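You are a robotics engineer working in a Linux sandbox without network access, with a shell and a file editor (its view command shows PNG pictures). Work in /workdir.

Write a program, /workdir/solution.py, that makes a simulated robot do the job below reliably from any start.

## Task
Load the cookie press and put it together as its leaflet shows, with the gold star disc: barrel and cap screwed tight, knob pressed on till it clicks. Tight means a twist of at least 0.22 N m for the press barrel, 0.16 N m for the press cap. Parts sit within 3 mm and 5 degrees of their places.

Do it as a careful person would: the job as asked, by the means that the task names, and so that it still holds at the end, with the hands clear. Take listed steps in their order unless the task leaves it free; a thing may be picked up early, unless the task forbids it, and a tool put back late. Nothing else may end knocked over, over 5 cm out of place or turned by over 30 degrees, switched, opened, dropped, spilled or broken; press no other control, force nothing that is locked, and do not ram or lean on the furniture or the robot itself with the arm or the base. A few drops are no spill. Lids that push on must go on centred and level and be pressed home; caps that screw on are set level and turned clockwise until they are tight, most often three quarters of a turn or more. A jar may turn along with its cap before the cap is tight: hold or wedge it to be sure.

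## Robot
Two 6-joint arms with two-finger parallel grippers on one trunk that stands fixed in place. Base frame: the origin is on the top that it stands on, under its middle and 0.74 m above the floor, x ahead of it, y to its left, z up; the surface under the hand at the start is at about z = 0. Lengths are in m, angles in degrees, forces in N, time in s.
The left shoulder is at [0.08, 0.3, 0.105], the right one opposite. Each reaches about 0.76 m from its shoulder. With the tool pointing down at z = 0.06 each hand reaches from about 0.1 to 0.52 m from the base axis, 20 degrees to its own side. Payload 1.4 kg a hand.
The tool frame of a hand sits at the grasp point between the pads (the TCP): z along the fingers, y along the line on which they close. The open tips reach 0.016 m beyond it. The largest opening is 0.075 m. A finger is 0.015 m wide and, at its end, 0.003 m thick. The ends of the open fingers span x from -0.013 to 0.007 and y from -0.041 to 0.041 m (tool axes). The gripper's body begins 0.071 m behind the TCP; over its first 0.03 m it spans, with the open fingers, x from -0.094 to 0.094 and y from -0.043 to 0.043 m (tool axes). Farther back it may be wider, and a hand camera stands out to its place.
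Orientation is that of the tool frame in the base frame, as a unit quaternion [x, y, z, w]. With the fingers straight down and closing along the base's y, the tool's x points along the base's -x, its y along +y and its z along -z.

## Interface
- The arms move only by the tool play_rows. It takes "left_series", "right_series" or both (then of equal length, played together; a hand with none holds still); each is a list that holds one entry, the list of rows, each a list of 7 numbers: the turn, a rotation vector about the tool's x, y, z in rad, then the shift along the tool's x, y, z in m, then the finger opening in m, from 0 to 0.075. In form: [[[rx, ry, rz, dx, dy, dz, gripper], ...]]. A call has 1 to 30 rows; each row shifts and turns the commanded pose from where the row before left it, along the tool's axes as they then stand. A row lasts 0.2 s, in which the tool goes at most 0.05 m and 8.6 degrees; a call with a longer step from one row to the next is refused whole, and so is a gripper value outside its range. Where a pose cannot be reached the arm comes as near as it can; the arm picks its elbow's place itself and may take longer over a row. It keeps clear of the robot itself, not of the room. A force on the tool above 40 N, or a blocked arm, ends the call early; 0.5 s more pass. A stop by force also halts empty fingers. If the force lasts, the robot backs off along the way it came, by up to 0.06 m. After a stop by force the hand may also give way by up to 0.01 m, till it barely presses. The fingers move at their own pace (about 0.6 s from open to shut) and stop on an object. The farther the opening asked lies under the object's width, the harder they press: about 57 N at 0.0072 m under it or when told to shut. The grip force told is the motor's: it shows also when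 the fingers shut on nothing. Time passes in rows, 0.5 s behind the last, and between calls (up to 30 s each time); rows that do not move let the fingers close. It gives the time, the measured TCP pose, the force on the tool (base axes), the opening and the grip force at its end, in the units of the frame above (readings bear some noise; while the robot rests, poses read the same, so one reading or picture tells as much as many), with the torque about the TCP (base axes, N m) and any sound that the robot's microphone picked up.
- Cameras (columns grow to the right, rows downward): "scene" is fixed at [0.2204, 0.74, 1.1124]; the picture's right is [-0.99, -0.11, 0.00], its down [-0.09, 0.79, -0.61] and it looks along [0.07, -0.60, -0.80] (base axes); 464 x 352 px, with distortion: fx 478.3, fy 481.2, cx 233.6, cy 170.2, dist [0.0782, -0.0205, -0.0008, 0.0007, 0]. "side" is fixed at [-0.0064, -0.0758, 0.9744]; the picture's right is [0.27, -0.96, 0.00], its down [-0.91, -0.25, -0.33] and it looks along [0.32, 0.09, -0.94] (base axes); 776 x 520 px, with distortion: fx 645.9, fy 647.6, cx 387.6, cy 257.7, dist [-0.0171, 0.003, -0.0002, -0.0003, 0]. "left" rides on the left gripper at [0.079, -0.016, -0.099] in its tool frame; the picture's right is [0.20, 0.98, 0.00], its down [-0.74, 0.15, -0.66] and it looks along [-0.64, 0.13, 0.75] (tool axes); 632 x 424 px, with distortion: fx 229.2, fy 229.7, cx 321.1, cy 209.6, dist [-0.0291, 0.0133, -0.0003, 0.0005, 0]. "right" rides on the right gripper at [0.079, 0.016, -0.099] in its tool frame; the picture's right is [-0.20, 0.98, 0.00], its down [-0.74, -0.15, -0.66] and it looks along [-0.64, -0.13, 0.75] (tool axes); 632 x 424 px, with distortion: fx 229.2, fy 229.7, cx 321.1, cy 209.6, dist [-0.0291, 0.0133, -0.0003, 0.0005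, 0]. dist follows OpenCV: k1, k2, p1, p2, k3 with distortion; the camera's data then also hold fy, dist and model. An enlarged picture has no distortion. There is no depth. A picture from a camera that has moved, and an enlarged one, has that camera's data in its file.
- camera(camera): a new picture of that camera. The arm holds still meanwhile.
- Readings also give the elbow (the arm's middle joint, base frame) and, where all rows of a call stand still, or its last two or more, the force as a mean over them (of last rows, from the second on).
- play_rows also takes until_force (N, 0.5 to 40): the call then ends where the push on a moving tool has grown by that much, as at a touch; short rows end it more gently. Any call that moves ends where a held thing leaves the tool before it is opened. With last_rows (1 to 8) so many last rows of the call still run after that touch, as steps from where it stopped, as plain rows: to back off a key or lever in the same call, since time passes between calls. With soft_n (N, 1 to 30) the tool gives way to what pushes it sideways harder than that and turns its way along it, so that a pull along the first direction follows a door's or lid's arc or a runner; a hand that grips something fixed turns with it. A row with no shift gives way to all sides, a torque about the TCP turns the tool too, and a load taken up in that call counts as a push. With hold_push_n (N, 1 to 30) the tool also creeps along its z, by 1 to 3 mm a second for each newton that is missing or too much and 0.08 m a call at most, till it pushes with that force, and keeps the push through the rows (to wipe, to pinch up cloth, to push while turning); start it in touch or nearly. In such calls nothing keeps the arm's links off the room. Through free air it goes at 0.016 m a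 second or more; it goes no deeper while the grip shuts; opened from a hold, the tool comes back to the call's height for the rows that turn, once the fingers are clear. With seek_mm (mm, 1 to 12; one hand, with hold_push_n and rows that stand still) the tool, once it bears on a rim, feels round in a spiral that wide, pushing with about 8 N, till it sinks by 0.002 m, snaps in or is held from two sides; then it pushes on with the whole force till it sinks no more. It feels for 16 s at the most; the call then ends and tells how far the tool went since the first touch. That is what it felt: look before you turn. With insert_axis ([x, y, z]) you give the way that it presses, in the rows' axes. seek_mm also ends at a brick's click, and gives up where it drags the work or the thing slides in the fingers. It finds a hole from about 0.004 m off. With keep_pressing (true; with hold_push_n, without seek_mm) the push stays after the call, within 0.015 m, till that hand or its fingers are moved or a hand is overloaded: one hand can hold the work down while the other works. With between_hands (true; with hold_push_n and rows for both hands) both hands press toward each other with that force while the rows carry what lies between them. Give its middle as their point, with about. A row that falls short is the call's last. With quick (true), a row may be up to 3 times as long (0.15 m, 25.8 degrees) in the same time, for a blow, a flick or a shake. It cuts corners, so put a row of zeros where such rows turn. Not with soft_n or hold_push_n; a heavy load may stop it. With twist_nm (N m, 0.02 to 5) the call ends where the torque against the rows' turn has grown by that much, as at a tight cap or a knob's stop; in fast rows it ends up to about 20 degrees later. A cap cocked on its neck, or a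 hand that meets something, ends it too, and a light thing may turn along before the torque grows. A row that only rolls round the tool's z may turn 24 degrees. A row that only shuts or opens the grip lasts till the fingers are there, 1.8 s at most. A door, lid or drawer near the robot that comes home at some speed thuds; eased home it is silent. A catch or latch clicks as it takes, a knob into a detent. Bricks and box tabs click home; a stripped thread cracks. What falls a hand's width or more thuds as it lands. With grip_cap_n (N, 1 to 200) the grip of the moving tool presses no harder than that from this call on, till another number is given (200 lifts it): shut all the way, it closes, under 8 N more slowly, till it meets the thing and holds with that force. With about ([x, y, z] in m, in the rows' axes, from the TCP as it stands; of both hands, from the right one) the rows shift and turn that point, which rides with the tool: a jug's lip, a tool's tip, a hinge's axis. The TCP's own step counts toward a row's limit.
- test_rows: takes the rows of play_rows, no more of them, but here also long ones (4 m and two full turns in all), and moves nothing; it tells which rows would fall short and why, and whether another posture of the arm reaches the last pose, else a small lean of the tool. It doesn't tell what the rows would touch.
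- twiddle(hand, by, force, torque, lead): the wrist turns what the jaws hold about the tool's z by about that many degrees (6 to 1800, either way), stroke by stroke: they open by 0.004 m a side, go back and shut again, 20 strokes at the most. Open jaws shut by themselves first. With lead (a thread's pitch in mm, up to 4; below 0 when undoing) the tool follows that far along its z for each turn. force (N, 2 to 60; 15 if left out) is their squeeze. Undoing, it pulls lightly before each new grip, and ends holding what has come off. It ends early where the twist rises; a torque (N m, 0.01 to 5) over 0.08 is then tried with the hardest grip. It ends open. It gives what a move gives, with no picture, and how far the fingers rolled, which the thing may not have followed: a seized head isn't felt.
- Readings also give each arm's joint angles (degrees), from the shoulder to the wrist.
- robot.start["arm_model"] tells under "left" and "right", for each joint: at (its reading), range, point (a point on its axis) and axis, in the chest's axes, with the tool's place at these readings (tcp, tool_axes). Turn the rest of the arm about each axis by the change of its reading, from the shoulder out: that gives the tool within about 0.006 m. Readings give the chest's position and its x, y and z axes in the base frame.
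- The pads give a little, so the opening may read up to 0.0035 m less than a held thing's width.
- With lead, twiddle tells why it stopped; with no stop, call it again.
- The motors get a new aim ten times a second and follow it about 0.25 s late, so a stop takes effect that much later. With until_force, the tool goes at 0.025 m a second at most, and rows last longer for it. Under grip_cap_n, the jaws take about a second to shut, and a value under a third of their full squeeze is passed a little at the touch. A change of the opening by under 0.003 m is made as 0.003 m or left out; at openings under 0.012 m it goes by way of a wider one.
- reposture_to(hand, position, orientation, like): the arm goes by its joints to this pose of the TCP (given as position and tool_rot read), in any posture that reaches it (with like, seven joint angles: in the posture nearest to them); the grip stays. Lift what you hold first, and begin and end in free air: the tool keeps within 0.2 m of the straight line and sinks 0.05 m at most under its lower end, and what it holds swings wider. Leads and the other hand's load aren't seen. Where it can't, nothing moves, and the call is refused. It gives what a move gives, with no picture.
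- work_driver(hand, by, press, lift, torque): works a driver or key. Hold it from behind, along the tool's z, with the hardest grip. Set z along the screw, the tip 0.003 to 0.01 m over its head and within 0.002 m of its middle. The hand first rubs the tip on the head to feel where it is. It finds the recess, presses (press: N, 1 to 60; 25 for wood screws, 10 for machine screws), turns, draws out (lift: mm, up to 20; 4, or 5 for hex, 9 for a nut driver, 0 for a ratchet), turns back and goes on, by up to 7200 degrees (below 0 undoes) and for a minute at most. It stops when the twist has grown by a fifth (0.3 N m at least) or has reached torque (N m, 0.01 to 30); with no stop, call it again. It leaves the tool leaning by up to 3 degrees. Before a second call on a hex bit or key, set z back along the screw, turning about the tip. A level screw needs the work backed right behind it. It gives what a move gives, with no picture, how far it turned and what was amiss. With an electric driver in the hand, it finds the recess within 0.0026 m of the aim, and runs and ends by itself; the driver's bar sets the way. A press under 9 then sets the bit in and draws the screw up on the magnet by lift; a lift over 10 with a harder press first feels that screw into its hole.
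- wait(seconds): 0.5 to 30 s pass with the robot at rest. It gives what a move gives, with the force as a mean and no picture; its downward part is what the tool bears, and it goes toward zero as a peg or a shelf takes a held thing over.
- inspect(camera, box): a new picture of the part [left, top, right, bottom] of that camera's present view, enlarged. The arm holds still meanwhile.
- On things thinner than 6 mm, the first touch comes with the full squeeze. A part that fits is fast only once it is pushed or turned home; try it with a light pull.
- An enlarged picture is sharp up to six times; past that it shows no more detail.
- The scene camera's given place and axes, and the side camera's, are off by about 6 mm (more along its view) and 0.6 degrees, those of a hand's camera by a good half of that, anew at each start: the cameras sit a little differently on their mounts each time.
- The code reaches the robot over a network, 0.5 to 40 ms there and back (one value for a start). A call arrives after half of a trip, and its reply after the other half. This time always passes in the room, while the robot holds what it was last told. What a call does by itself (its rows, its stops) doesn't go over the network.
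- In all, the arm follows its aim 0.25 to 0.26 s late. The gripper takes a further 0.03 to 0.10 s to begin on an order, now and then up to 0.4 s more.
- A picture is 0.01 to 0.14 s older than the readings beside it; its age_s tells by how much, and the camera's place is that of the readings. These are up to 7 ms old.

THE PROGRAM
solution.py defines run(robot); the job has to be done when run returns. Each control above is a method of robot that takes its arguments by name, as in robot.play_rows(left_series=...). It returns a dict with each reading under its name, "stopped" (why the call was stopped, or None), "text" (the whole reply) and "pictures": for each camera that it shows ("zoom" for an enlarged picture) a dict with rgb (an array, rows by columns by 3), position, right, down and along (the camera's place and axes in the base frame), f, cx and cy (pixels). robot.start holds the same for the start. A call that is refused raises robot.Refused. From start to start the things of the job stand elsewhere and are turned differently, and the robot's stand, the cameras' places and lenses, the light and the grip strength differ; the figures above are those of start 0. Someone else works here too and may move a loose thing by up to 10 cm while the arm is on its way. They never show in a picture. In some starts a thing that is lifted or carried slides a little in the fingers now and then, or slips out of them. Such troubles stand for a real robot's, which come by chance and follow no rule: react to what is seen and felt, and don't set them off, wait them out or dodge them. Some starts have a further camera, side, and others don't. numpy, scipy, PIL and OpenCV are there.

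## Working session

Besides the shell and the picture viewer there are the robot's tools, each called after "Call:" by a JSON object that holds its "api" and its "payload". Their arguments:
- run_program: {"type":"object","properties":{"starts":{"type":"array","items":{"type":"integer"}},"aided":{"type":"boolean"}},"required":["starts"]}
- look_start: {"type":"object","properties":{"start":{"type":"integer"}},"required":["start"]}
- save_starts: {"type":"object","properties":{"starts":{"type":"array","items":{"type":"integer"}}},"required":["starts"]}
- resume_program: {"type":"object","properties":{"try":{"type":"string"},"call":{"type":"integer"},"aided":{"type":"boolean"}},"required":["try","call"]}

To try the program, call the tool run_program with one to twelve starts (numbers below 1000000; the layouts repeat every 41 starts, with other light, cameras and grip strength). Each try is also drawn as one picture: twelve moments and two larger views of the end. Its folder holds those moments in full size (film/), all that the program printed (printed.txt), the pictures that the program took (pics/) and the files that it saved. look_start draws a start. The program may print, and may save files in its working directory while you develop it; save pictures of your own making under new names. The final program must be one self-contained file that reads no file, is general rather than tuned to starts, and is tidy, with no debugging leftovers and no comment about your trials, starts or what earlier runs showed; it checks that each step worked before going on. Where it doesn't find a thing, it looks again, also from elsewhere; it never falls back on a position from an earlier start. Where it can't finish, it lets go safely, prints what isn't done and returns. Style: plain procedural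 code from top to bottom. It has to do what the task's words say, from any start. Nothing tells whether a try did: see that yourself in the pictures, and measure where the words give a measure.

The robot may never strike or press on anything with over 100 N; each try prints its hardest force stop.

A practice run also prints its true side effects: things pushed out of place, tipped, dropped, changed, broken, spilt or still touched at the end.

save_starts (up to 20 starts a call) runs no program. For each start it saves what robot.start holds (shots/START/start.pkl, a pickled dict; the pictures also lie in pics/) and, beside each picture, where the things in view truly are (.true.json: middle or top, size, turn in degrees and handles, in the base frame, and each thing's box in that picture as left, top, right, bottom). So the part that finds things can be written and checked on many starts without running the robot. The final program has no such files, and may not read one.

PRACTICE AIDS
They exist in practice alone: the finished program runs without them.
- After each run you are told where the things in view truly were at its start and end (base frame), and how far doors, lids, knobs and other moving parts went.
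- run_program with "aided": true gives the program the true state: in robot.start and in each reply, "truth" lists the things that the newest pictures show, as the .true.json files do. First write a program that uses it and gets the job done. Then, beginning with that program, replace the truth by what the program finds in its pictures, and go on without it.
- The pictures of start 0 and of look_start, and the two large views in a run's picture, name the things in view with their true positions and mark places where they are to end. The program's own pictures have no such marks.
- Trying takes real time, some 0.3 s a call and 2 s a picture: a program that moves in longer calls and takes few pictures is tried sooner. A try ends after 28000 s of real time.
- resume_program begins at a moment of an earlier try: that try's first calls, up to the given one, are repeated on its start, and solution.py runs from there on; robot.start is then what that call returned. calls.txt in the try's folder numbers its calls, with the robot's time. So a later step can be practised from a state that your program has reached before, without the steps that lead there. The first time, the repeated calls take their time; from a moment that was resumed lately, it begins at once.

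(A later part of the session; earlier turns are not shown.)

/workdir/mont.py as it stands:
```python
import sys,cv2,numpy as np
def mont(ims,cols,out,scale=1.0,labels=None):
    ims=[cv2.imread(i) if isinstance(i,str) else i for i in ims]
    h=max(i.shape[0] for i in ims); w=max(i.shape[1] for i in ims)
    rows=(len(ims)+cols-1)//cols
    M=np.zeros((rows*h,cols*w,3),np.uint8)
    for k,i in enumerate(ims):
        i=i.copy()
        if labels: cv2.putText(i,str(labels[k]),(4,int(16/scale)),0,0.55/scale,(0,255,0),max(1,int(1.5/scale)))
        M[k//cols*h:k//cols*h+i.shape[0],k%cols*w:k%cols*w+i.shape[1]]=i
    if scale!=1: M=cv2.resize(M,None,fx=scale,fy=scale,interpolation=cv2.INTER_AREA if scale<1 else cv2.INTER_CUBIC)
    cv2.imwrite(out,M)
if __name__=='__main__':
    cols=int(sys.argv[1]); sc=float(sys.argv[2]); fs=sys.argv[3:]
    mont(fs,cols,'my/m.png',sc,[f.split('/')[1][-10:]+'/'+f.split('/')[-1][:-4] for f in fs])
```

```bash
cd /workdir; cat src/g_knob.py src/h_run.py src/x_dev.py src/y_run.py; cat off.py
```

```text
# ---------------------------------------------------------------- the knob

PINCH_HEIGHT, PIN_HEIGHT = 158.5, 178.0


def best_approach(hand, height, leans, rises):
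    """The easiest pose, in the frame of the press, to take hold of its axis at this height."""
    grasps = (spin(Z, ROLLS) @ grasp_poses(height, np.array(leans))[:, None]).reshape(-1, 4, 4)
    tools = places["foot"] @ grasps
    stages = [shift(rise * Z) @ tools @ shift(-back * Z) for rise in rises for back in (0, STAND_OFF)]
    costs = posture_costs(hand, stages, 36) + job["failures"] * job["random"].uniform(0, 1, len(tools))
    if np.isinf(costs.min()):
        raise Trouble(f"the {hand} hand can't get at the plunger's rod")
    return grasps[costs.argmin()]


def close_in(hand, grasp, shape, width, force):
    """Bring the fingers to a pose in the frame of the press, looking on the way, and shut them."""
    for distance in (22, 0):
        look_at_press(hand, shape, 3)
        slide(hand, places["foot"] @ grasp @ shift(-distance * Z), 1.0, 6)
    set_fingers(hand, 0, force)
    if not -4 < arms[hand]["gap"] - width < 4:
        raise Trouble(f"the plunger is not in the {hand} hand's fingers")


def hold_plunger_up(pinch):
    """The right hand lifts the plunger by its pin, and the left pinches the rod above the collar."""
    pin = best_approach("right", PIN_HEIGHT, (24, 31, 38, 45, 52), (0, LIFT))
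    arms["left"]["post"] = joints_for("left", places["foot"] @ pinch @ shift(-STAND_OFF * Z))
    travel("left", arms["left"]["post"])
    set_fingers("left", 36)
    travel("right", joints_for("right", places["foot"] @ pin @ shift(-STAND_OFF * Z)))
    set_fingers("right", 30)
    close_in("right", pin, (CAP, COLLAR, ROD), 7.5, 30)
    slide("right", shift(LIFT * Z) @ tool_pose("right"), 1.0, 5)
    close_in("left", pinch, (CAP,), 10.8, 200)
    relax("left")
    arms["left"]["post"], job["free"] = arms["left"]["joints"], ("right",)
    job["stack"]["plunger"] += LIFT
    set_press(places["foot"])
    relax("right")
    set_fingers("right", 30)
    draw_back("right")


def let_go_of_rod():
    relax("left")
    set_fingers("left", 36)
    arms["left"]["post"], job["free"] = posture("left", PARKED), HANDS
    job["stack"]["plunger"] = STEPS["plunger"][0]
    draw_back("left")


def press_home(hand):
    """Push the held knob down, harder and harder, till it is heard to click."""
    joints, point = arms[hand]["joints"], origin(held_pose(hand))
    for force in range(4, 40, 3):
        stopped = drive(hand, [pushing(hand, joints, point, -force * Z)], 3)
        if any(sound in str(job["reply"].get("heard")) for sound in ("snap", "click")):
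            print("  click at", force, load_at(hand, point))  # DEV
            relax(hand)
            return
        if stopped:
            break
    raise Trouble("the knob did not click")


def fit_knob(name):
    """Pressing the knob on would crush the dough, so the left hand takes the push off the plunger."""
    for _ in range(6):
        pinch = best_approach("left", PINCH_HEIGHT, (82, 90), (0,))
        if name not in places:
            search(name)
        arms["left"]["post"], job["free"] = joints_for("left", places["foot"] @ pinch), ("right",)
        is_ready = origin(places[name])[2] < 100 and plan_fitting(name) is not None
        if is_ready:
            break
        arms["left"]["post"], job["free"] = posture("left", PARKED), HANDS
        stand_up(name)
    else:
        raise Trouble("the right hand can't get at the knob")
    hold_plunger_up(pinch)
    press_home(set_on(name))
    job["stack"][name] = STEPS[name][0]
    let_go_of_rod()
    lower("right", tool_pose("right"), LIFT)
    release("right")
    draw_back("right")
    if not abs(height_over_seat("right", name)) < 3.5:
        print("the knob clicked, but is not seen at its height")


# ---------------------------------------------------------------- the job

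def attempt(step, *arguments):
    """Run a step; whether it went without trouble."""
    try:
        step(*arguments)
    except (Trouble, job["robot"].Refused) as trouble:
        print("trouble:", trouble)
        return False
    return True


def get_clear(hand, name):
    """Open the fingers and draw back or, with the part still in them, lift it off the press."""
    relax(hand)
    if arms[hand]["held"] and name not in job["stack"] and attempt(look_at_held, hand, (3, 8)):
        bottom = origin(held_pose(hand))
        if is_at_press(hand) and bottom[2] < STEPS[name][1] + 15:
            slide(hand, shift((STEPS[name][1] + 22 - bottom[2]) * Z) @ tool_pose(hand), 5)
        return
    arms[hand]["held"] = None
    set_fingers(hand, max(opening_for(name), arms[hand]["opening"]))
    if clearance(hand, arms[hand]["joints"], arms[hand]["gap"]) < 20:
        draw_back(hand)


def is_at_press(hand):
    return "foot" in places and norm((origin(tool_pose(hand)) - origin(places["foot"]))[:2]) < 90


def check_press(hand):
    """Make sure of where the press stands, and look for it if it has been moved."""
    shape = (CAP,) if "cap" in job["stack"] else (MOUTH,) if "barrel" in job["stack"] else (FOOT,)
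    if "foot" not in places or is_at_press(hand) and not attempt(look_at_press, hand, shape, 5):
        search("foot")
    set_press(places["foot"])


def recover(name):
    """After trouble, get back to empty hands and see what has become of the press and the part."""
    hand = job["busy"]
    attempt(get_clear, hand, name)
    if job["free"] != HANDS:
        attempt(let_go_of_rod)
    was_at_press = is_at_press(hand)
    check_press(hand)
    if arms[hand]["held"]:
        put_down(hand)
    elif was_at_press and is_at_press(hand) and name not in places and is_seated(hand, name) and name == "knob":
        del job["stack"][name]


def fit(name):
    """Do one step of the leaflet, trying again after trouble; whether it is done."""
    step = fit_knob if name == "knob" else fit_screwed if name in TWISTS else fit_loose
    for job["failures"] in range(6):
        if not any(arms[hand]["held"] for hand in HANDS) and "foot" in places and attempt(step, name):
            return True
        attempt(recover, name)
        if name in job["stack"] and name not in TWISTS:
            return True
    return False


def park():
    hand = job["busy"]
    if arms[hand]["held"]:
        relax(hand)
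        slide(hand, shift((8 - lowest_point(arms[hand]["held"][0], held_pose(hand))) * Z) @ tool_pose(hand), 5)
        release(hand)
    for hand in (hand, other_hand(hand)):
        job["busy"] = hand
        travel(hand, posture(hand, PARKED))
        arms[hand]["post"] = posture(hand, PARKED)


def run(robot):
    begin(robot)
    to_do = list(STEPS)
    if attempt(survey):
        attempt(check_press, job["busy"])
        mark("surveyed")  # DEV
        while to_do and fit(to_do[0]):
            mark(to_do[0])  # DEV
            to_do.pop(0)
    attempt(park)
    print("not done: " + ", ".join(to_do) if to_do else "the cookie press is loaded and put together")


# ---- development only
import pickle, time, traceback
np.set_printoptions(precision=2, suppress=True, linewidth=200)
LOG = {"pics": [], "plays": [], "marks": []}
CALLS = [0]
import builtins
DEVLOG = open('dev.txt', 'w')
def print(*a):
    builtins.print(*a, file=DEVLOG, flush=True)
    if not str(a[0]).startswith((' ', '==')): builtins.print('[%d]' % CALLS[0], *a)
class Spy:
    def __init__(s, r): s.r = r; s.start = r.start; s.Refused = r.Refused
    def __getattr__(s, k):
        f = getattr(s.r, k)
        def g(**kw):
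            CALLS[0] += 1; r = f(**kw)
            if k == 'inspect':
                z = r['pictures']['zoom']; h = kw['camera']
                LOG['pics'].append(dict(call=CALLS[0], hand=h, box=kw['box'], q=arms[h]['joints'], gap=arms[h]['gap'], f=z['f'], cx=z['cx'], cy=z['cy'], tag=job.get('tag')))
            else:
                LOG['plays'].append((CALLS[0], k, kw, {a: b for a, b in r.items() if a != 'pictures'}))
                if r.get('stopped') or r.get('heard') or 'short' in r.get('text', '') and k != 'test_rows': print('  [%d] %s | %s' % (CALLS[0], r.get('stopped'), notes(r)))
            return r
        return g
def mark(tag):
    job['tag'] = tag
    st = pickle.dumps(({k: v for k, v in job.items() if k not in ('robot', 'reply')}, arms, places))
    LOG['marks'].append((CALLS[0], tag, st)); print('== call', CALLS[0], tag, 'cpu %.0f' % time.process_time())
def dump(): pickle.dump(LOG, open('log.pkl', 'wb'))
def restore(robot, run, tag):
    L = pickle.load(open('/workdir/runs/%s/log.pkl' % run, 'rb')); c, _, st = [m for m in L['marks'] if m[1] == tag][-1]
    j, a, p = pickle.loads(st); begin(Spy(robot)); job.update(j); [arms[h].update(a[h]) for h in HANDS]; places.update(p); job['stack'] = dict(job['stack']); CALLS[0] = c; take_readings(robot.start)
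def show(hand, tag=''):
    r = job['reply']; T = tool_pose(hand)
    print('   ', tag, 'tcp', origin(T).round(1), 'Fz', r[hand + '_ft_force'][2], 'Mz', r[hand + '_wrist_torque'][2], 'load', load_at(hand, origin(T, PAD)), notes(r))
def peek(point, half=22, cam='scene'):
    p = job['robot'].r.start['pictures'].get(cam) if 'pictures' in job['robot'].r.start else None
    c = dict(scene=([220.4, 740, 1112.4], [-0.99, -0.11, 0], [-0.09, 0.79, -0.61], [0.07, -0.6, -0.8], 479, 233.6, 170.2), side=([-6.4, -75.8, 974.4], [.27, -.96, 0], [-.91, -.25, -.33], [.32, .09, -.94], 646, 387.6, 257.7))[cam]
    d = np.array(point) - c[0]; z = d @ c[3]; u, v = c[5] + c[4] * (d @ c[1]) / z, c[6] + c[4] * (d @ c[2]) / z
    CALLS[0] += 1; z = job['robot'].r.inspect(camera=cam, box=[int(u - 1.4 * half), int(v - half), int(u + 1.4 * half), int(v + half)])['pictures']['zoom']
    cv2.imwrite('peek%04d.png' % CALLS[0], z['rgb'][:, :, ::-1])
def notes(r): return ' / '.join(l for l in r['text'].split('\n') if not l.startswith(('time:', 'left_', 'right_', 'chest')) and 'joints allow' not in l)[:260]
real_run = run
def run(robot):
    try: real_run(Spy(robot))
    except Exception: print(traceback.format_exc()[-700:])
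    mark('end'); dump()
# offline harness: fake robot that serves pictures from a collected survey
import os; os.environ['OMP_NUM_THREADS']='1'; os.environ['OPENBLAS_NUM_THREADS']='1'
import pickle,glob,sys,time,re
for f in sorted(glob.glob('/workdir/src/[a-w]_*.py')): exec(compile(open(f).read(),f,'exec'))
from mont import mont
cv2.setNumThreads(1)
np.set_printoptions(precision=2,suppress=True,linewidth=200)
TRUTH=pickle.load(open('/workdir/truth.pkl','rb'))
TRUTH[7]['plunger knob']=TRUTH[7].get('plunger knob')
TRUTH[23]['cookie press leaflet']=dict(centre=[.502,-.195,.133],yaw=-91,tilt=0)
TN={'foot':'cookie press foot','gold disc':'gold star disc','silver disc':'silver sun disc','black disc':'black cross disc','barrel':'press barrel','brown dough':'brown dough round','cream dough':'cream dough round','pink dough':'pink dough round','plunger':'press plunger','cap':'press cap','collar':'orange stop collar','knob':'plunger knob'}
DATA={int(re.findall(r'start(\d+)',d)[0]):d for d in glob.glob('/workdir/runs/01[01]_start*/')}
class Fake:
    def __init__(s,n):
        s.L=pickle.load(open(DATA[n]+'log.pkl','rb')); s.F=sorted(glob.glob(DATA[n]+'pics/*zoom.png')); s.n=0
    def at(s,h,tag):
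        s.i=[i for i,l in enumerate(s.L) if l['hand']==h and l['tag']==tag][0]; l=s.L[s.i]; arms[h].update(joints=l['q'],gap=l['gap']); s.mos=None
    def fing(s,h,g):
        s.i=[i for i,l in enumerate(s.L) if l['hand']==h and l['tag']=='fing'][(75,30,0).index(g)]; l=s.L[s.i]; arms[h].update(joints=l['q'],gap=l['gap'])
    def im(s,i): return cv2.imread(s.F[i])[:,:,::-1]
    def warp(s,i,f,cx,cy,size):
        l=s.L[i]; k=f/l['f']; M=np.array([[k,0,cx-k*l['cx']],[0,k,cy-k*l['cy']]])
        im=np.float32(s.im(i)); return cv2.warpAffine(im,M,size,flags=cv2.INTER_CUBIC,borderMode=cv2.BORDER_REPLICATE),cv2.warpAffine(np.ones(im.shape[:2],np.float32),M,size,borderValue=0)
    def inspect(s,camera,box):
        l=s.L[s.i]; s.n+=1
        if list(box)==l['box']: return {'pictures':{'zoom':dict(rgb=s.im(s.i),f=l['f'],cx=l['cx'],cy=l['cy'])}}
        if s.mos is None:
            g=(450,642,416,(1264,842)); w,_=s.warp(s.i,*g); acc=w*1e-3; ws=1e-3
            for k in range(1,5):
                t,m=s.warp(s.i+k,*g); m=m[...,None]; t=t*((w*m).sum((0,1))/(t*m).sum((0,1))); acc=acc+t*m; ws=ws+m
            s.mos=acc/ws
        w,h=box[2]-box[0],box[3]-box[1]; k=min(632/w,424/h,3.5); f=229*k; cx=(321-box[0])*k; cy=(210-box[1])*k; z=f/450
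        im=cv2.warpAffine(s.mos,np.array([[z,0,cx-z*642],[0,z,cy-z*416]]),(int(w*k),int(h*k)),flags=cv2.INTER_CUBIC,borderMode=cv2.BORDER_REPLICATE)
        return {'pictures':{'zoom':dict(rgb=np.uint8(np.clip(im,0,255)),f=f,cx=cx,cy=cy)}}
def set_fingers(h,g,force=0): job['robot'].fing(h,g)
def begin(n):
    pass
    job.clear(); places.clear(); job.update(robot=Fake(n),random=np.random.default_rng(0),sightings=[],leaflet=None,boards=[])
    for h in HANDS: arms[h]=dict(opening=75,error=USUAL_ERROR.copy(),mount=MOUNT[h],held=None,wood=[])
    for h in HANDS: calibrate_mount(h)
def draw(pic,shape,pose,im=None,col=(0,255,0)):
    im=np.uint8(pic['rgb'][:,:,::-1]).copy() if im is None else im
    pose,out,up=facing(pose,pic['eye']); P,T,v=contour(shape,float(out),float(up),2.0)
    for p in project(pic,apply(pose,P[v])):
        if abs(p).max()<5000: cv2.circle(im,(int(p[0]*16),int(p[1]*16)),12,col,-1,cv2.LINE_AA,4)
    return im
def tmid(n,name):
    t=TRUTH[n].get(TN[name]); return None if t is None else np.array(t['centre'])*1000
class Run:
    """the log of a real run"""
    def __init__(s,d):
        s.d=glob.glob(f'/workdir/runs/{d}/')[0]; L=pickle.load(open(s.d+'log.pkl','rb')); s.pics,s.plays,s.marks=L['pics'],L['plays'],L['marks']; s.F=sorted(glob.glob(s.d+'pics/*zoom.png'),key=lambda f:int(os.path.basename(f).split('_')[0])); s.F=s.F[len(s.F)-len(s.pics):]; s.n=int(re.findall(r'start(\d+)',s.d)[0])%41
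    def state(s,k):
        j,a,p=pickle.loads(s.marks[k][2]); job.clear(); job.update(j,robot=s); arms.update(a); places.clear(); places.update(p)
    def inspect(s,camera,box):
        l=s.pics[s.i]; return {'pictures':{'zoom':dict(rgb=cv2.imread(s.F[s.i])[:,:,::-1],f=l['f'],cx=l['cx'],cy=l['cy'])}}
    def pic(s,i):
        s.i=i; l=s.pics[i]; arms[l['hand']].update(joints=l['q'],gap=l['gap'])
        return overview(l['hand']) if l['box']==list(WHOLE_VIEW) else take_picture(l['hand'])
    def wides(s): return [i for i,l in enumerate(s.pics) if l['box']==list(WHOLE_VIEW)]
def pose_of(r,h):
    T=shift(1000*np.array(r[h+'_position'])); T[:3,:3]=Rotation.from_quat(r[h+'_tool_rot']).as_matrix(); return T
def jac(h,q):
    T=links(h,q)[3]; Ts=links(h,q+1e-3*np.eye(6))[3]
    return np.c_[(origin(Ts)-origin(T))/1000,np.radians(turn_of(Ts@inv(T)))].T/np.radians(1e-3)
def scat(x,y,label='',w=220,h=180):
    im=np.full((h,w,3),255,np.uint8); ok=np.isfinite(x)&np.isfinite(y); x,y=x[ok],y[ok]; a,b=abs(x).max()*1.1+1e-9,abs(y).max()*1.1+1e-9
    cv2.line(im,(0,h//2),(w,h//2),(200,)*3); cv2.line(im,(w//2,0),(w//2,h),(200,)*3); cv2.rectangle(im,(0,0),(w,h),(0,0,0))
    for k,(u,v) in enumerate(zip(x,y)): cv2.circle(im,(int(w/2*(1+u/a)),int(h/2*(1-v/b))),2,(int(255*(1-k/len(x))),0,int(255*k/len(x))),-1)
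    cv2.putText(im,'%s x%.2f y%.2f'%(label,a,b),(3,12),0,0.4,(0,0,0)); return im
def scene(n):
    """places from the truth, with the press built up to the collar"""
    job.clear(); places.clear(); T=TRUTH[n]; job.update(free=HANDS,random=np.random.default_rng(0),boards=[],failures=0,busy=None,stack={'foot':0,'barrel':24,'plunger':96,'cap':119,'collar':135})
    for h in HANDS: arms[h]=dict(opening=75,gap=75,error=USUAL_ERROR.copy(),mount=MOUNT[h],held=None,post=posture(h,PARKED),joints=posture(h,PARKED))
    t=T['cookie press leaflet']; job['leaflet']=shift(np.array(t['centre'])*[1000,1000,0])@spin(Z,t['yaw']+90)@shift(-96.5*X)@spin(Y,28)
    for b in ('dough board','press parts board'):
        if T.get(b): job['boards'].append(shift(np.array(T[b]['centre'])*[1000,1000,0])@spin(Z,T[b]['yaw']+90))
    for k in ('silver disc','black disc','knob','foot'):
        if tmid(n,k) is not None: places[k]=shift(tmid(n,k)-LENGTH[k]/2*Z)
    set_press(places['foot'])
```

Call:
{"api": "run_program", "payload": {"starts": [0,1,2]}}

```text
start 0: the program ran to its end; ended at 1221 s after 1149 calls; force stops 0; side effects: none; picture: runs/035_start0/film.png
truly, at the start (base frame, m): cookie press foot middle [0.348, -0.004, 0.017], turned -41.0 degrees; gold star disc middle [0.355, 0.18, 0.02], turned -90.0 degrees; brown dough round middle [0.489, 0.265, 0.019], turned -69.0 degrees; cream dough round middle [0.387, 0.241, 0.022], turned -175.0 degrees; pink dough round middle [0.454, -0.054, 0.012], turned -29.0 degrees; press plunger middle [0.492, -0.292, 0.042], turned 124.0 degrees; orange stop collar middle [0.313, -0.225, 0.017], turned -96.0 degrees; press barrel middle [0.426, -0.222, 0.036], turned 176.0 degrees; press cap middle [0.341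, -0.157, 0.018], turned 19.0 degrees; plunger knob middle [0.241, -0.082, 0.015], turned 135.0 degrees; dough board middle [0.355, 0.22, 0.009], turned -90.0 degrees; black cross disc middle [0.437, 0.18, 0.02], turned -90.0 degrees; press parts board middle [0.349, -0.182, 0.005], turned -90.0 degrees; silver sun disc middle [0.273, 0.18, 0.02], turned -90.0 degrees; cookie press leaflet middle [0.608, -0.014, 0.133], turned -92.0 degrees
truly, at the end (base frame, m): cookie press foot middle [0.333, 0.0, 0.017], turned 136.0 degrees; gold star disc middle [0.332, 0.001, 0.022], turned 24.0 degrees; brown dough round middle [0.332, -0.001, 0.036], turned -164.0 degrees; cream dough round middle [0.334, 0.0, 0.06], turned 101.0 degrees; pink dough round middle [0.333, 0.0, 0.084], turned -138.0 degrees; press plunger middle [0.333, -0.001, 0.137], turned 122.0 degrees; orange stop collar middle [0.333, -0.001, 0.142], turned -91.0 degrees; press barrel middle [0.333, 0.0, 0.076], turned 152.0 degrees; press cap middle [0.333, 0.0, 0.127], turned 149.0 degrees; plunger knob middle [0.333, -0.001, 0.183], turned 156.0 degrees; dough board middle [0.355, 0.22, 0.009], turned -90.0 degrees; silver sun disc middle [0.273, 0.18, 0.02], turned -90.0 degrees; press parts board middle [0.345, -0.191, 0.005], turned -94.0 degrees; black cross disc middle [0.437, 0.18, 0.02], turned -90.0 degrees; yellow t-shirt middle [0.147, -0.794, 0.026], its own corners (two of the hem, then the upper outer ends) [[0.033, -0.815, 0.002], [0.114, -0.815, 0.001], [0.165, -0.737, 0.004], [0.151, -0.799, 0.027]], the middle of its top edge [0.058, -0.759, 0.004], 23% lying open
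[314] trouble: the right hand did not get there: it met something
[325] trouble: the right hand did not get there: it met something
[338] trouble: the right hand did not get there: it met something
[536] trouble: the right hand did not get there: it met something
[567] trouble: the right hand did not get there: it met something
[856] trouble: the press is not where it was
[888] trouble: the press is not where it was
[913] trouble: the press is not where it was
[941] trouble: the press is not where it was
[1149] the cookie press is loaded and put together

start 1: the program ran to its end; ended at 216 s after 255 calls; force stops 0; side effects: none; picture: runs/035_start1/film.png
truly, at the start (base frame, m): cookie press foot middle [0.31, -0.078, 0.017], turned -36.0 degrees; gold star disc middle [0.355, 0.08, 0.02], turned -90.0 degrees; brown dough round middle [0.413, 0.008, 0.012], turned 14.0 degrees; cream dough round middle [0.31, 0.16, 0.022], turned 58.0 degrees; pink dough round middle [0.318, 0.231, 0.012], turned 109.0 degrees; press plunger middle [0.502, -0.268, 0.045], turned -91.0 degrees; orange stop collar middle [0.395, -0.274, 0.017], turned -10.0 degrees; press barrel middle [0.221, -0.49, 0.026], turned 37.0 degrees; press cap middle [0.331, -0.245, 0.018], turned -169.0 degrees; plunger knob middle [0.439, -0.374, 0.015], turned -15.0 degrees; press parts board middle [0.354, -0.282, 0.005], turned -87.0 degrees; dough board middle [0.355, 0.12, 0.009], turned -90.0 degrees; black cross disc middle [0.437, 0.08, 0.02], turned -90.0 degrees; silver sun disc middle [0.273, 0.08, 0.02], turned -90.0 degrees; cookie press leaflet middle [0.621, -0.09, 0.133], turned -90.0 degrees
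truly, at the end (base frame, m): cookie press foot middle [0.284, -0.095, 0.017], turned -36.0 degrees; gold star disc middle [0.283, -0.094, 0.022], turned -116.0 degrees; brown dough round middle [0.413, 0.008, 0.012], turned 14.0 degrees; cream dough round middle [0.31, 0.16, 0.022], turned 58.0 degrees; pink dough round middle [0.318, 0.231, 0.012], turned 109.0 degrees; press plunger middle [0.502, -0.268, 0.045], turned -91.0 degrees; orange stop collar middle [0.395, -0.274, 0.017], turned -10.0 degrees; press barrel middle [0.221, -0.49, 0.026], turned 37.0 degrees; press cap middle [0.331, -0.245, 0.018], turned -169.0 degrees; plunger knob middle [0.439, -0.374, 0.015], turned -15.0 degrees; press parts board middle [0.354, -0.282, 0.005], turned -87.0 degrees; dough board middle [0.355, 0.12, 0.009], turned -90.0 degrees; silver sun disc middle [0.273, 0.08, 0.02], turned -90.0 degrees; black cross disc middle [0.437, 0.08, 0.02], turned -90.0 degrees
[168] trouble: the gold disc is not in its seat
[192] trouble: the gold disc is not in the fingers
[192] trouble: the gold disc is not in the fingers
[223] trouble: the right hand did not get there: it met something
[227] trouble: the gold disc is not in the fingers
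[234] trouble: no hand can take the barrel
[238] trouble: no hand can take the barrel
[241] trouble: no hand can take the barrel
[244] trouble: no hand can take the barrel
[247] trouble: no hand can take the barrel
[250] trouble: no hand can take the barrel
[255] not done: barrel, brown dough, cream dough, pink dough, plunger, cap, collar, knob

start 2: the program ran to its end; ended at 164 s after 198 calls; force stops 0; side effects: none; picture: runs/035_start2/film.png
truly, at the start (base frame, m): cookie press foot middle [0.338, 0.023, 0.017], turned 29.0 degrees; gold star disc middle [0.355, 0.18, 0.02], turned -90.0 degrees; brown dough round middle [0.278, 0.331, 0.012], turned 26.0 degrees; cream dough round middle [0.335, 0.269, 0.022], turned 82.0 degrees; pink dough round middle [0.466, 0.102, 0.012], turned -94.0 degrees; press plunger middle [0.325, -0.327, 0.042], turned -161.0 degrees; orange stop collar middle [0.35, -0.23, 0.017], turned -90.0 degrees; press barrel middle [0.451, -0.303, 0.026], turned 6.0 degrees; press cap middle [0.384, -0.142, 0.018], turned -113.0 degrees; plunger knob middle [0.18, -0.115, 0.015], turned -31.0 degrees; dough board middle [0.355, 0.22, 0.009], turned -90.0 degrees; black cross disc middle [0.437, 0.18, 0.02], turned -90.0 degrees; press parts board middle [0.355, -0.18, 0.005], turned -90.0 degrees; silver sun disc middle [0.273, 0.18, 0.02], turned -90.0 degrees; cookie press leaflet middle [0.61, 0.012, 0.133], turned -88.0 degrees
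truly, at the end (base frame, m): cookie press foot middle [0.338, 0.023, 0.017], turned 29.0 degrees; gold star disc middle [0.338, 0.023, 0.022], turned -108.0 degrees; brown dough round middle [0.278, 0.331, 0.012], turned 26.0 degrees; cream dough round middle [0.419, 0.265, 0.022], turned 82.0 degrees; pink dough round middle [0.466, 0.102, 0.012], turned -94.0 degrees; press plunger middle [0.325, -0.327, 0.042], turned -161.0 degrees; orange stop collar middle [0.35, -0.23, 0.017], turned -90.0 degrees; press barrel middle [0.451, -0.303, 0.026], turned 6.0 degrees; press cap middle [0.384, -0.142, 0.018], turned -113.0 degrees; plunger knob middle [0.18, -0.115, 0.015], turned -31.0 degrees; dough board middle [0.355, 0.22, 0.009], turned -90.0 degrees; silver sun disc middle [0.273, 0.18, 0.02], turned -90.0 degrees; press parts board middle [0.355, -0.18, 0.005], turned -90.0 degrees; black cross disc middle [0.437, 0.18, 0.02], turned -90.0 degrees; yellow t-shirt middle [0.147, -0.794, 0.026], its own corners (two of the hem, then the upper outer ends) [[0.033, -0.815, 0.002], [0.114, -0.815, 0.001], [0.165, -0.737, 0.004], [0.151, -0.799, 0.027]], the middle of its top edge [0.058, -0.759, 0.004], 23% lying open
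[170] trouble: the gold disc is not in its seat
[185] trouble: no hand can take the gold disc
[188] trouble: no hand can take the gold disc
[190] trouble: no hand can take the gold disc
[192] trouble: no hand can take the gold disc
[194] trouble: no hand can take the gold disc
[198] not done: gold disc, barrel, brown dough, cream dough, pink dough, plunger, cap, collar, knob
```

```bash
cd /workdir; cat runs/035_start0/dev.txt | cut -c1-220
```

```text
== call 133 surveyed cpu 46
  plan gold disc ('left', [-25.0, -4.0, 131.0, 24.0, -8.0, -20.0], 10, 8) 3.3
  see gold disc 0.85 [ 3.92 -0.01 -3.39] 19.6
  plan gold disc ('left', [-21.0, 7.0, 117.0, 40.0, -6.0, -37.0], 17, 9) 2.9
  see gold disc 0.83 [ 0.9   1.05 -0.3 ] 0.4
  see gold disc 0.81 [0.21 0.49 0.35] 0.1
  held gold disc 0.85 [ 3.61  0.48 14.71] [-0.3   0.   -0.95] was [ 2.43 -0.31 15.86] gap 44.8
  press foot 0.74 [347.62  -6.13   0.86] [-0.12  0.27]
  aim 48 [ 0.46 -2.74 -7.82] 0.32
  press foot 0.74 [347.92  -5.57   0.75] [-0.07  0.21]
  aim 48 [-0.41 -0.27 -1.36] 0.32
  press foot 0.75 [347.94  -5.58   0.75] [-0.05  0.21]
  aim 39.84771622673411 [-0.29 -0.37 -9.58] 0.39
  press foot 0.73 [347.88  -5.67   1.17] [0.   0.26]
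  aim 39.84771622673411 [ 0.31 -0.85 -0.19] 0.35
  lower 1.2 [ 0.13  0.6  -0.15] [ 0.1  -0.26 -0.59 -0.04 -0.02  0.  ]
  press foot 0.64 [348.8   -5.04   1.53] [-0.14  0.37]
  height gold disc 0.53 [ 0.   -0.07  0.43] [-0.2  -0.07  0.19] 1.0
== call 174 gold disc cpu 52
  plan barrel ('right', [20.0, -4.0, 136.0, 11.0, 15.0, 14.0], -52, 92) -1.6
  see barrel 0.64 [ 0.58 -0.23  3.05] 0.1
  see barrel 0.64 [ 0.15 -1.51  0.66] 0.2
  held barrel 0.73 [-73.33   0.37  65.39] [ 0.79 -0.01 -0.61] was [-72.92  -0.01  64.43] gap 47.0
  lower 12.0 [ 0.19 -0.21 -7.66] [ 0.62 -0.51 -1.47 -0.2  -0.06 -0.08]
  stood barrel 0.68 [ 359.42 -377.99   -1.28] [ 0.   -0.01  1.  ]
  plan barrel ('right', [-15.0, -4.0, 116.0, 45.0, -0.0, -2.0], 24, 92) 2.7
  see barrel 0.65 [ 1.2  -3.1   0.65] 0.9
  see barrel 0.64 [ 0.07  1.08 -0.01] 0.1
  press foot 0.65 [347.91  -3.99   1.93] [-0.41 -0.3 ]
  aim 48 [-0.69  1.33 -7.98] 0.32
  press foot 0.64 [347.83  -4.14   1.89] [-0.43 -0.29]
  aim 48 [-0.12  0.27  0.34] 0.22
  press foot 0.64 [347.82  -4.16   1.85] [-0.42 -0.3 ]
  aim 37 [ -0.06   0.29 -10.71] 0.22
  held barrel 0.61 [36.66  0.56 89.75] [-0.41 -0.01 -0.91] was [35.94  0.3  90.52] gap 47.0
  press foot 0.65 [347.91  -4.03   2.13] [-0.4  -0.32]
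  aim 37 [ 0.57  0.81 -0.01] 0.08
  press foot 0.66 [347.24  -3.69   1.75] [-0.4  -0.28]
  aim 37 [-0.79 -0.23  0.37] 0.04
  lower 11.0 [-1.06 -1.23 -7.24] [ 0.49  0.58 -1.48 -0.04 -0.   -0.01]
  press foot 0.58 [346.26  -4.52   1.81] [-0.59 -0.66]
  stroke 18 0 [ 0.02  0.04  0.12  0.06 -0.01] [-0.73  0.16 -3.16]
  regrip 0.66 [346.76  -5.69  30.24]
  stroke 18 0 [-0.    0.02  0.03  0.03  0.03 -0.02 -0.04] [ 1.91  0.23 -3.9 ]
  regrip 0.65 [345.28  -5.97  29.48]
  stroke 18 0 [ 0.03  0.    0.06  0.02  0.04 -0.01 -0.04] [ 0.99 -0.04 -3.75]
  regrip 0.66 [345.6   -6.56  27.67]
trouble: the right hand did not get there: it met something
trouble: the right hand did not get there: it met something
  press mouth 0.76 [344.55  -4.35   3.4 ] [-0.14  0.07]
  plan barrel ('right', [49.0, 7.0, 103.0, 34.0, 11.0, 13.0], 38, 92) 4.4
  see barrel 0.66 [ 1.52 -1.74 -0.53] 0.1
  see barrel 0.65 [ 0.43 -0.32  0.03] 0.1
trouble: the right hand did not get there: it met something
  press mouth 0.81 [347.37  -6.13   2.46] [-0.15  0.02]
  plan barrel ('left', [-45.0, 11.0, 95.0, 41.0, 6.0, 0.0], 31, 92) 4.3
  see barrel 0.57 [-3.45 -0.77  0.37] 0.8
  see barrel 0.57 [-0.24  0.51  0.09] 0.0
  stroke 18 0 [ 0.09  0.1   0.08 -0.    0.06] [ 1.05  2.53 -3.83]
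  regrip 0.57 [344.69  -8.07  25.81]
  stroke 18 0 [ 0.15  0.08  0.04  0.07  0.05 -0.02 -0.07] [-0.26  1.94 -4.75]
  regrip 0.57 [345.11  -7.07  24.29]
  stroke 18 0 [0.27 0.36 0.32 0.33 0.28 0.35 0.39 0.2  0.2  0.23 0.32 0.19] [ 0.98 -1.53 -3.34]
  press foot 0.48 [348.15 -10.18   1.74] [-0.35 -0.15]
  height barrel 0.61 [ 0.   -0.04 -0.25] [ 0.22 -0.04 -0.1 ] 0.6
  regrip 0.58 [347.12 -11.59  24.29]
  stroke 22 20 [0.48 0.53] [-3.71  2.46 -8.29]
  press foot 0.52 [344.74  -8.6    0.74] [-0.01  0.08]
  height barrel 0.58 [ 0.    0.06 -0.13] [ 0.11  0.06 -0.05] 0.8
== call 436 barrel cpu 72
  plan brown dough ('left', [-2.0, 30.0, 87.0, 44.0, 6.0, -3.0], 45, 20) 2.6
  see brown dough 0.73 [0.78 1.92 3.67] 0.2
  see brown dough 0.74 [ 0.07  0.02 -0.01] 0.0
  [448] stopped in row 1 (left hand): the held thing left the tool; the commanded pose is now the measured one | stopped in row 1 (left hand): the held thing left the tool; the commanded pose is now the measured one
  held brown dough 0.73 [12.53  0.64 19.86] [-0.69 -0.   -0.72] was [13.51 -0.66 19.64] gap 34.6
  press mouth 0.66 [343.88 -10.4   -0.18] [ 0.41 -0.15]
  aim 143 [ 0.23 -3.6  -6.52] 0.57
  press mouth 0.64 [343.8  -10.57   0.11] [ 0.37 -0.22]
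  aim 143 [ 0.47 -0.93  0.13] 0.25
  press mouth 0.64 [343.85 -10.57   0.13] [ 0.35 -0.22]
  aim 132 [  0.45  -0.92 -10.85] 0.27
  press mouth 0.62 [343.81  -9.82   0.11] [ 0.39 -0.39]
  aim 132 [ 0.26 -0.14 -0.04] 0.01
  lower 8.1 [-0.18  0.68 -7.07] [ 0.35 -0.45 -0.56 -0.01 -0.02 -0.01]
  [468] None | heard: thud
  press mouth 0.7 [344.93 -10.21  -0.05] [ 0.33 -0.16]
  height brown dough 0.48 [ 0.    0.35 -0.26] [0.99 0.35 0.71] 0.7
== call 474 brown dough cpu 77
  plan cream dough ('left', [-9.0, 3.0, 123.0, 28.0, 4.0, -2.0], 24, 20) 2.4
  see cream dough 0.71 [0.88 0.97 2.09] 0.3
  see cream dough 0.7 [ 0.19 -0.04  0.41] 0.1
  [485] stopped in row 1 (left hand): the held thing left the tool; the commanded pose is now the measured one | stopped in row 1 (left hand): the held thing left the tool; the commanded pose is now the measured one
  press mouth 0.72 [343.4   -9.71  -0.17] [ 0.55 -0.31]
  aim 143 [-0.38 -0.23 -7.03] 0.2
  press mouth 0.66 [343.57  -9.82  -0.02] [ 0.43 -0.37]
  aim 143 [-0.27 -0.25  1.4 ] 0.41
  press mouth 0.65 [343.56  -9.8    0.  ] [ 0.43 -0.37]
  aim 132 [-0.36 -0.17 -9.56] 0.39
  press mouth 0.65 [344.03  -9.66  -0.12] [ 0.63 -0.34]
  aim 132 [ 1.35 -0.26 -1.79] 0.24
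  press mouth 0.66 [344.65  -8.64   0.1 ] [ 0.54 -0.41]
  aim 132 [0.85 0.23 1.08] 0.25
  lower 10.4 [-0.86 -0.72 -9.72] [ 0.36 -0.02 -0.46 -0.09 -0.02 -0.02]
  press mouth 0.76 [345.53  -9.74  -0.26] [ 0.16 -0.1 ]
  height cream dough 0.61 [ 0.    0.82 -1.49] [2.08 0.81 1.45] 0.1
== call 525 cream dough cpu 82
  plan pink dough ('right', [31.0, 27.0, 97.0, 25.0, -4.0, -8.0], 31, 20) 2.3
  see pink dough 0.86 [ 1.38 -0.27  3.47] 0.5
trouble: the right hand did not get there: it met something
  plan pink dough ('right', [30.0, 27.0, 96.0, 27.0, -9.0, -18.0], 31, 20) 2.5
  see pink dough 0.82 [ 0.78 -0.86  0.38] 0.0
  see pink dough 0.81 [-0.77  1.04  0.2 ] 0.1
trouble: the right hand did not get there: it met something
  held pink dough 0.81 [ 9.24 -0.36 24.02] [-0.46 -0.   -0.89] was [10.6   0.25 24.86] gap 35.4
  lower 12.0 [ 2.42 -1.38 -9.37] [ 0.03  0.36 -0.76 -0.    0.09 -0.09]
  stood pink dough 0.8 [ 362.9  -380.92    0.38] [-0.  0.  1.]
  plan pink dough ('right', [-18.0, 4.0, 124.0, 34.0, -16.0, -44.0], 24, 20) 2.7
  see pink dough 0.85 [ 0.07 -0.6   0.26] 0.1
  see pink dough 0.83 [-0.08  0.6  -0.29] 0.0
  [608] stopped in row 1 (right hand): the held thing left the tool; the commanded pose is now the measured one | stopped in row 1 (right hand): the held thing left the tool; the commanded pose is now the measured one
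  held pink dough 0.77 [ 7.65 -0.29 25.89] [-0.41  0.   -0.91] was [ 8.3   0.62 26.16] gap 35.1
  press mouth 0.72 [344.05  -8.     0.23] [0.05 0.3 ]
  aim 143 [-0.77  3.35 -8.05] 0.3
  press mouth 0.71 [344.55  -8.71   0.19] [0.16 0.28]
  aim 143 [ 0.49 -0.51 -1.51] 0.3
  press mouth 0.71 [344.43  -8.8    0.27] [0.19 0.3 ]
  aim 132 [  0.44  -0.55 -12.45] 0.3
  press mouth 0.73 [344.55  -9.3    0.79] [0.27 0.5 ]
  aim 132 [ 0.04 -0.46  0.65] 0.28
  lower 10.8 [ -0.37  -0.31 -10.7 ] [ 0.12  0.11 -0.16  0.   -0.04  0.  ]
  press mouth 0.77 [345.54  -8.46   0.37] [-0.1   0.05]
  height pink dough 0.58 [ 0.01  0.88 -0.19] [1.25 0.87 1.36] 0.2
== call 632 pink dough cpu 89
  plan plunger ('right', [1.0, 19.0, 101.0, 29.0, -1.0, -3.0], 31, 58) 2.4
  see plunger 0.8 [ 0.56 -4.    6.18] 0.5
  see plunger 0.8 [-0.38 -0.37  0.17] 0.1
  held plunger 0.81 [29.62 -0.44 55.36] [-0.52 -0.   -0.85] was [29.65 -0.25 56.66] gap 10.0
  press mouth 0.73 [343.27  -8.68   0.07] [0.38 0.58]
  aim 143 [ 0.18  2.73 -7.22] 0.23
  press mouth 0.71 [342.64  -8.68  -0.18] [0.58 0.7 ]
  aim 143 [ 0.58  1.32 -0.34] 0.15
  press mouth 0.7 [342.62  -8.73  -0.16] [0.59 0.71]
  aim 132 [  0.53   1.25 -11.33] 0.14
  press mouth 0.7 [342.19  -9.    -0.09] [0.86 0.75]
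  aim 132 [-0.35 -0.07  0.25] 0.11
  lower 40.0 [  1.26   0.5  -36.6 ] [ 0.12  0.47 -1.18  0.06 -0.07 -0.04]
  press mouth 0.7 [344.72  -8.73   0.01] [0.18 0.11]
  height plunger 0.66 [0.   0.12 1.31] [-1.35  0.12  0.33] 0.6
== call 677 plunger cpu 93
  plan cap ('left', [-58.0, 40.0, 74.0, 33.0, 3.0, -4.0], 31, 12) 3.4
  see cap 0.79 [-4.61 -9.52  0.58] 0.4
  see cap 0.78 [-0.24 -0.46 -0.36] 0.1
  held cap 0.8 [ 5.13  0.42 17.92] [-0.51  0.   -0.86] was [ 6.13  0.   18.04] gap 55.4
  press mouth 0.71 [343.13  -9.69  -0.2 ] [1.09 0.13]
  aim 193 [ 1.92 -0.69 -5.32] 0.36
  press mouth 0.68 [343.04 -10.75  -0.43] [1.05 0.21]
  aim 193 [0.27 0.45 1.15] 0.27
  press mouth 0.68 [343.29 -10.47  -0.47] [0.92 0.06]
  aim 182 [ 0.24  0.27 -9.96] 0.27
  press mouth 0.69 [342.93  -9.85  -0.61] [ 0.54 -0.38]
  aim 182 [-1.16 -0.08 -0.95] 0.25
  press mouth 0.68 [342.96  -9.74  -0.66] [ 0.57 -0.41]
  aim 182 [ 0.47 -0.78  0.25] 0.35
  press mouth 0.68 [342.74 -10.66  -0.15] [ 0.7  -0.14]
  aim 182 [ 0.47 -0.53  0.13] 0.17
  lower 61.0 [ -1.52  -0.52 -56.1 ] [ 1.34 -0.54 -1.97 -0.16 -0.03 -0.09]
  stroke 18 0 [0.12 0.15 0.12 0.06 0.03] [ 1.58  2.65 -3.7 ]
  regrip 0.71 [343.31  -9.58 124.97]
  stroke 18 0 [ 0.17  0.16  0.14  0.08  0.12  0.13  0.07  0.07 -0.06] [ 3.18  3.68 -4.36]
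  regrip 0.74 [343.32  -9.33 123.53]
  stroke 18 0 [ 0.14  0.14  0.15  0.13  0.1   0.15  0.1   0.08 -0.05] [ 2.22  2.44 -4.25]
  regrip 0.72 [342.15  -7.01 122.27]
  stroke 18 0 [ 0.19  0.17  0.17  0.17  0.13  0.1   0.17  0.12  0.02 -0.01] [ 1.87  2.68 -4.45]
  regrip 0.71 [341.86  -7.54 120.93]
  stroke 18 8 [0.17 0.19 0.15 0.14 0.16 0.16 0.31 0.34] [-0.7   3.97 -4.46]
  press barrel 0.35 [340.04  -8.12   0.75] [0.37 0.14]
trouble: the press is not where it was
  press cap 0.69 [342.33  -6.45   2.1 ] [-0.02 -0.11]
  plan cap ('right', [47.0, 11.0, 92.0, 46.0, 3.0, 3.0], 31, 12) 3.5
  see cap 0.78 [-1.72  0.33 -1.09] 0.2
  see cap 0.78 [-0.2  -0.08  0.2 ] 0.1
  stroke 18 9 [0.4  0.44] [-7.93 -0.44 -3.15]
  press barrel 0.36 [335.61  -5.51   0.57] [-0.64  0.82]
trouble: the press is not where it was
  press cap 0.8 [334.92  -4.34   1.46] [-0.27 -0.19]
  plan cap ('right', [48.0, 10.0, 93.0, 46.0, 3.0, 4.0], 31, 12) 3.5
  see cap 0.78 [ 1.25 -1.05 -0.2 ] 0.2
  see cap 0.77 [-0.23  0.41  0.33] 0.1
  stroke 18 11 [0.46] [-4.06 -1.72 -3.32]
  press barrel 0.36 [334.32  -5.92   1.07] [-0.67  0.42]
trouble: the press is not where it was
  press cap 0.78 [333.96  -5.25   1.58] [-0.26 -0.14]
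  plan cap ('left', [-44.0, 3.0, 103.0, 34.0, 13.0, 8.0], 38, 12) 3.7
  see cap 0.71 [ 1.04 -0.44 -0.94] 0.2
  see cap 0.7 [0.4  0.44 0.16] 0.1
  stroke 18 10 [0.47] [-2.16  4.58 -4.34]
  press barrel 0.34 [334.22  -6.83  -0.69] [0.19 1.22]
trouble: the press is not where it was
  press cap 0.72 [334.59  -2.23   1.37] [ 0.22 -0.29]
  plan cap ('right', [54.0, 10.0, 95.0, 46.0, 25.0, 35.0], 38, 12) 3.9
  see cap 0.81 [-0.15 -0.74  0.08] 0.2
  see cap 0.82 [-0.07 -0.49 -0.21] 0.1
  stroke 18 5 [0.46] [-4.28  0.43 -3.41]
  press barrel 0.4 [334.3   -1.97   1.07] [-0.94 -0.33]
  height cap 0.77 [ 0.   -0.46  0.92] [-0.74 -0.46  0.66] 0.9
== call 971 cap cpu 111
  plan collar ('left', [-66.0, 46.0, 66.0, 28.0, -6.0, -16.0], 38, 12) 4.3
  see collar 0.83 [-5.05 -6.65  1.63] 0.0
  see collar 0.78 [1.24 0.05 0.57] 0.1
  held collar 0.85 [ 5.97  0.53 17.38] [-0.61 -0.   -0.79] was [ 6.62 -1.27 17.46] gap 24.8
  press cap 0.71 [333.27  -0.69   0.92] [-0.21 -0.29]
  aim 193 [ 1.96  1.35 -7.24] 0.57
  press cap 0.7 [333.2   -1.17   1.31] [-0.06 -0.12]
  aim 193 [0.09 0.91 0.58] 0.27
  press cap 0.7 [333.19  -1.25   1.32] [-0.06 -0.1 ]
  aim 182 [  0.12   0.8  -10.41] 0.35
  press cap 0.71 [332.49  -0.91   0.44] [ 0.09 -0.27]
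  aim 182 [-0.46  0.2  -0.95] 0.27
  lower 51.0 [ -1.22  -2.89 -46.57] [ 1.53  0.14 -1.6  -0.24 -0.01 -0.17]
  press cap 0.59 [332.51  -1.81   0.66] [ 0.22 -0.03]
  height collar 0.69 [ 0.01  1.3  -0.13] [ 0.26  1.3  -0.01] 0.2
== call 1031 collar cpu 117
  plan knob ('right', [37.0, -6.0, 136.0, 29.0, -34.0, -58.0], 38, 20) 5.7
  press cap 0.68 [331.49  -1.08   0.09] [-0.11  0.26]
  press cap 0.7 [331.55  -1.15   0.37] [-0.14  0.25]
  press cap 0.61 [333.4   -0.85   0.08] [ 0.37 -0.27]
  press cap 0.6 [332.8   -1.31   0.38] [ 0.29 -0.4 ]
  plan knob ('right', [38.0, -16.0, 149.0, 10.0, -28.0, -34.0], 45, 20) 5.9
  see knob 0.62 [ 0.91 -0.16 -0.25] 1.6
  see knob 0.57 [-1.22  1.06 -0.28] 0.2
  held knob 0.71 [14.36 -0.17 20.51] [-0.7   0.01 -0.71] was [14.04  0.9  21.73] gap 37.0
  press cap 0.65 [332.64  -2.8    2.27] [-0.64 -0.18]
  aim 212.0 [-3.27  1.19 -7.79] 0.74
  press cap 0.63 [332.27  -2.49   2.17] [-0.56 -0.29]
  aim 212.0 [0.48 1.04 0.15] 0.03
  press cap 0.64 [332.3   -2.44   2.12] [-0.58 -0.31]
  aim 201.0 [  0.49   0.92 -10.82] 0.13
  press cap 0.65 [332.57  -0.9    1.92] [-0.7  -0.65]
  aim 201.0 [ 1.7   1.04 -1.03] 0.38
  press cap 0.65 [332.92  -0.18   1.87] [-0.76 -0.74]
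  aim 201.0 [ 0.81  0.36 -0.26] 0.16
  lower 18.0 [  0.7   -1.18 -12.5 ] [ 0.05  1.25 -1.8   0.04  0.02 -0.02]
  [1126] None | heard: snap
  click at 19 [ -0.4    0.24 -17.83  -0.05  -0.07  -0.06]
  lower 19.0 [  0.81  -0.01 -17.26] [-0.2   0.74 -0.72  0.04 -0.08 -0.14]
  press cap 0.73 [333.2   -1.16   0.58] [-0.19 -0.11]
  height knob 0.77 [ 0.   -0.1   1.26] [ 1.84 -0.1   1.9 ] 0.3
== call 1146 knob cpu 125
the cookie press is loaded and put together
== call 1149 end cpu 125
```

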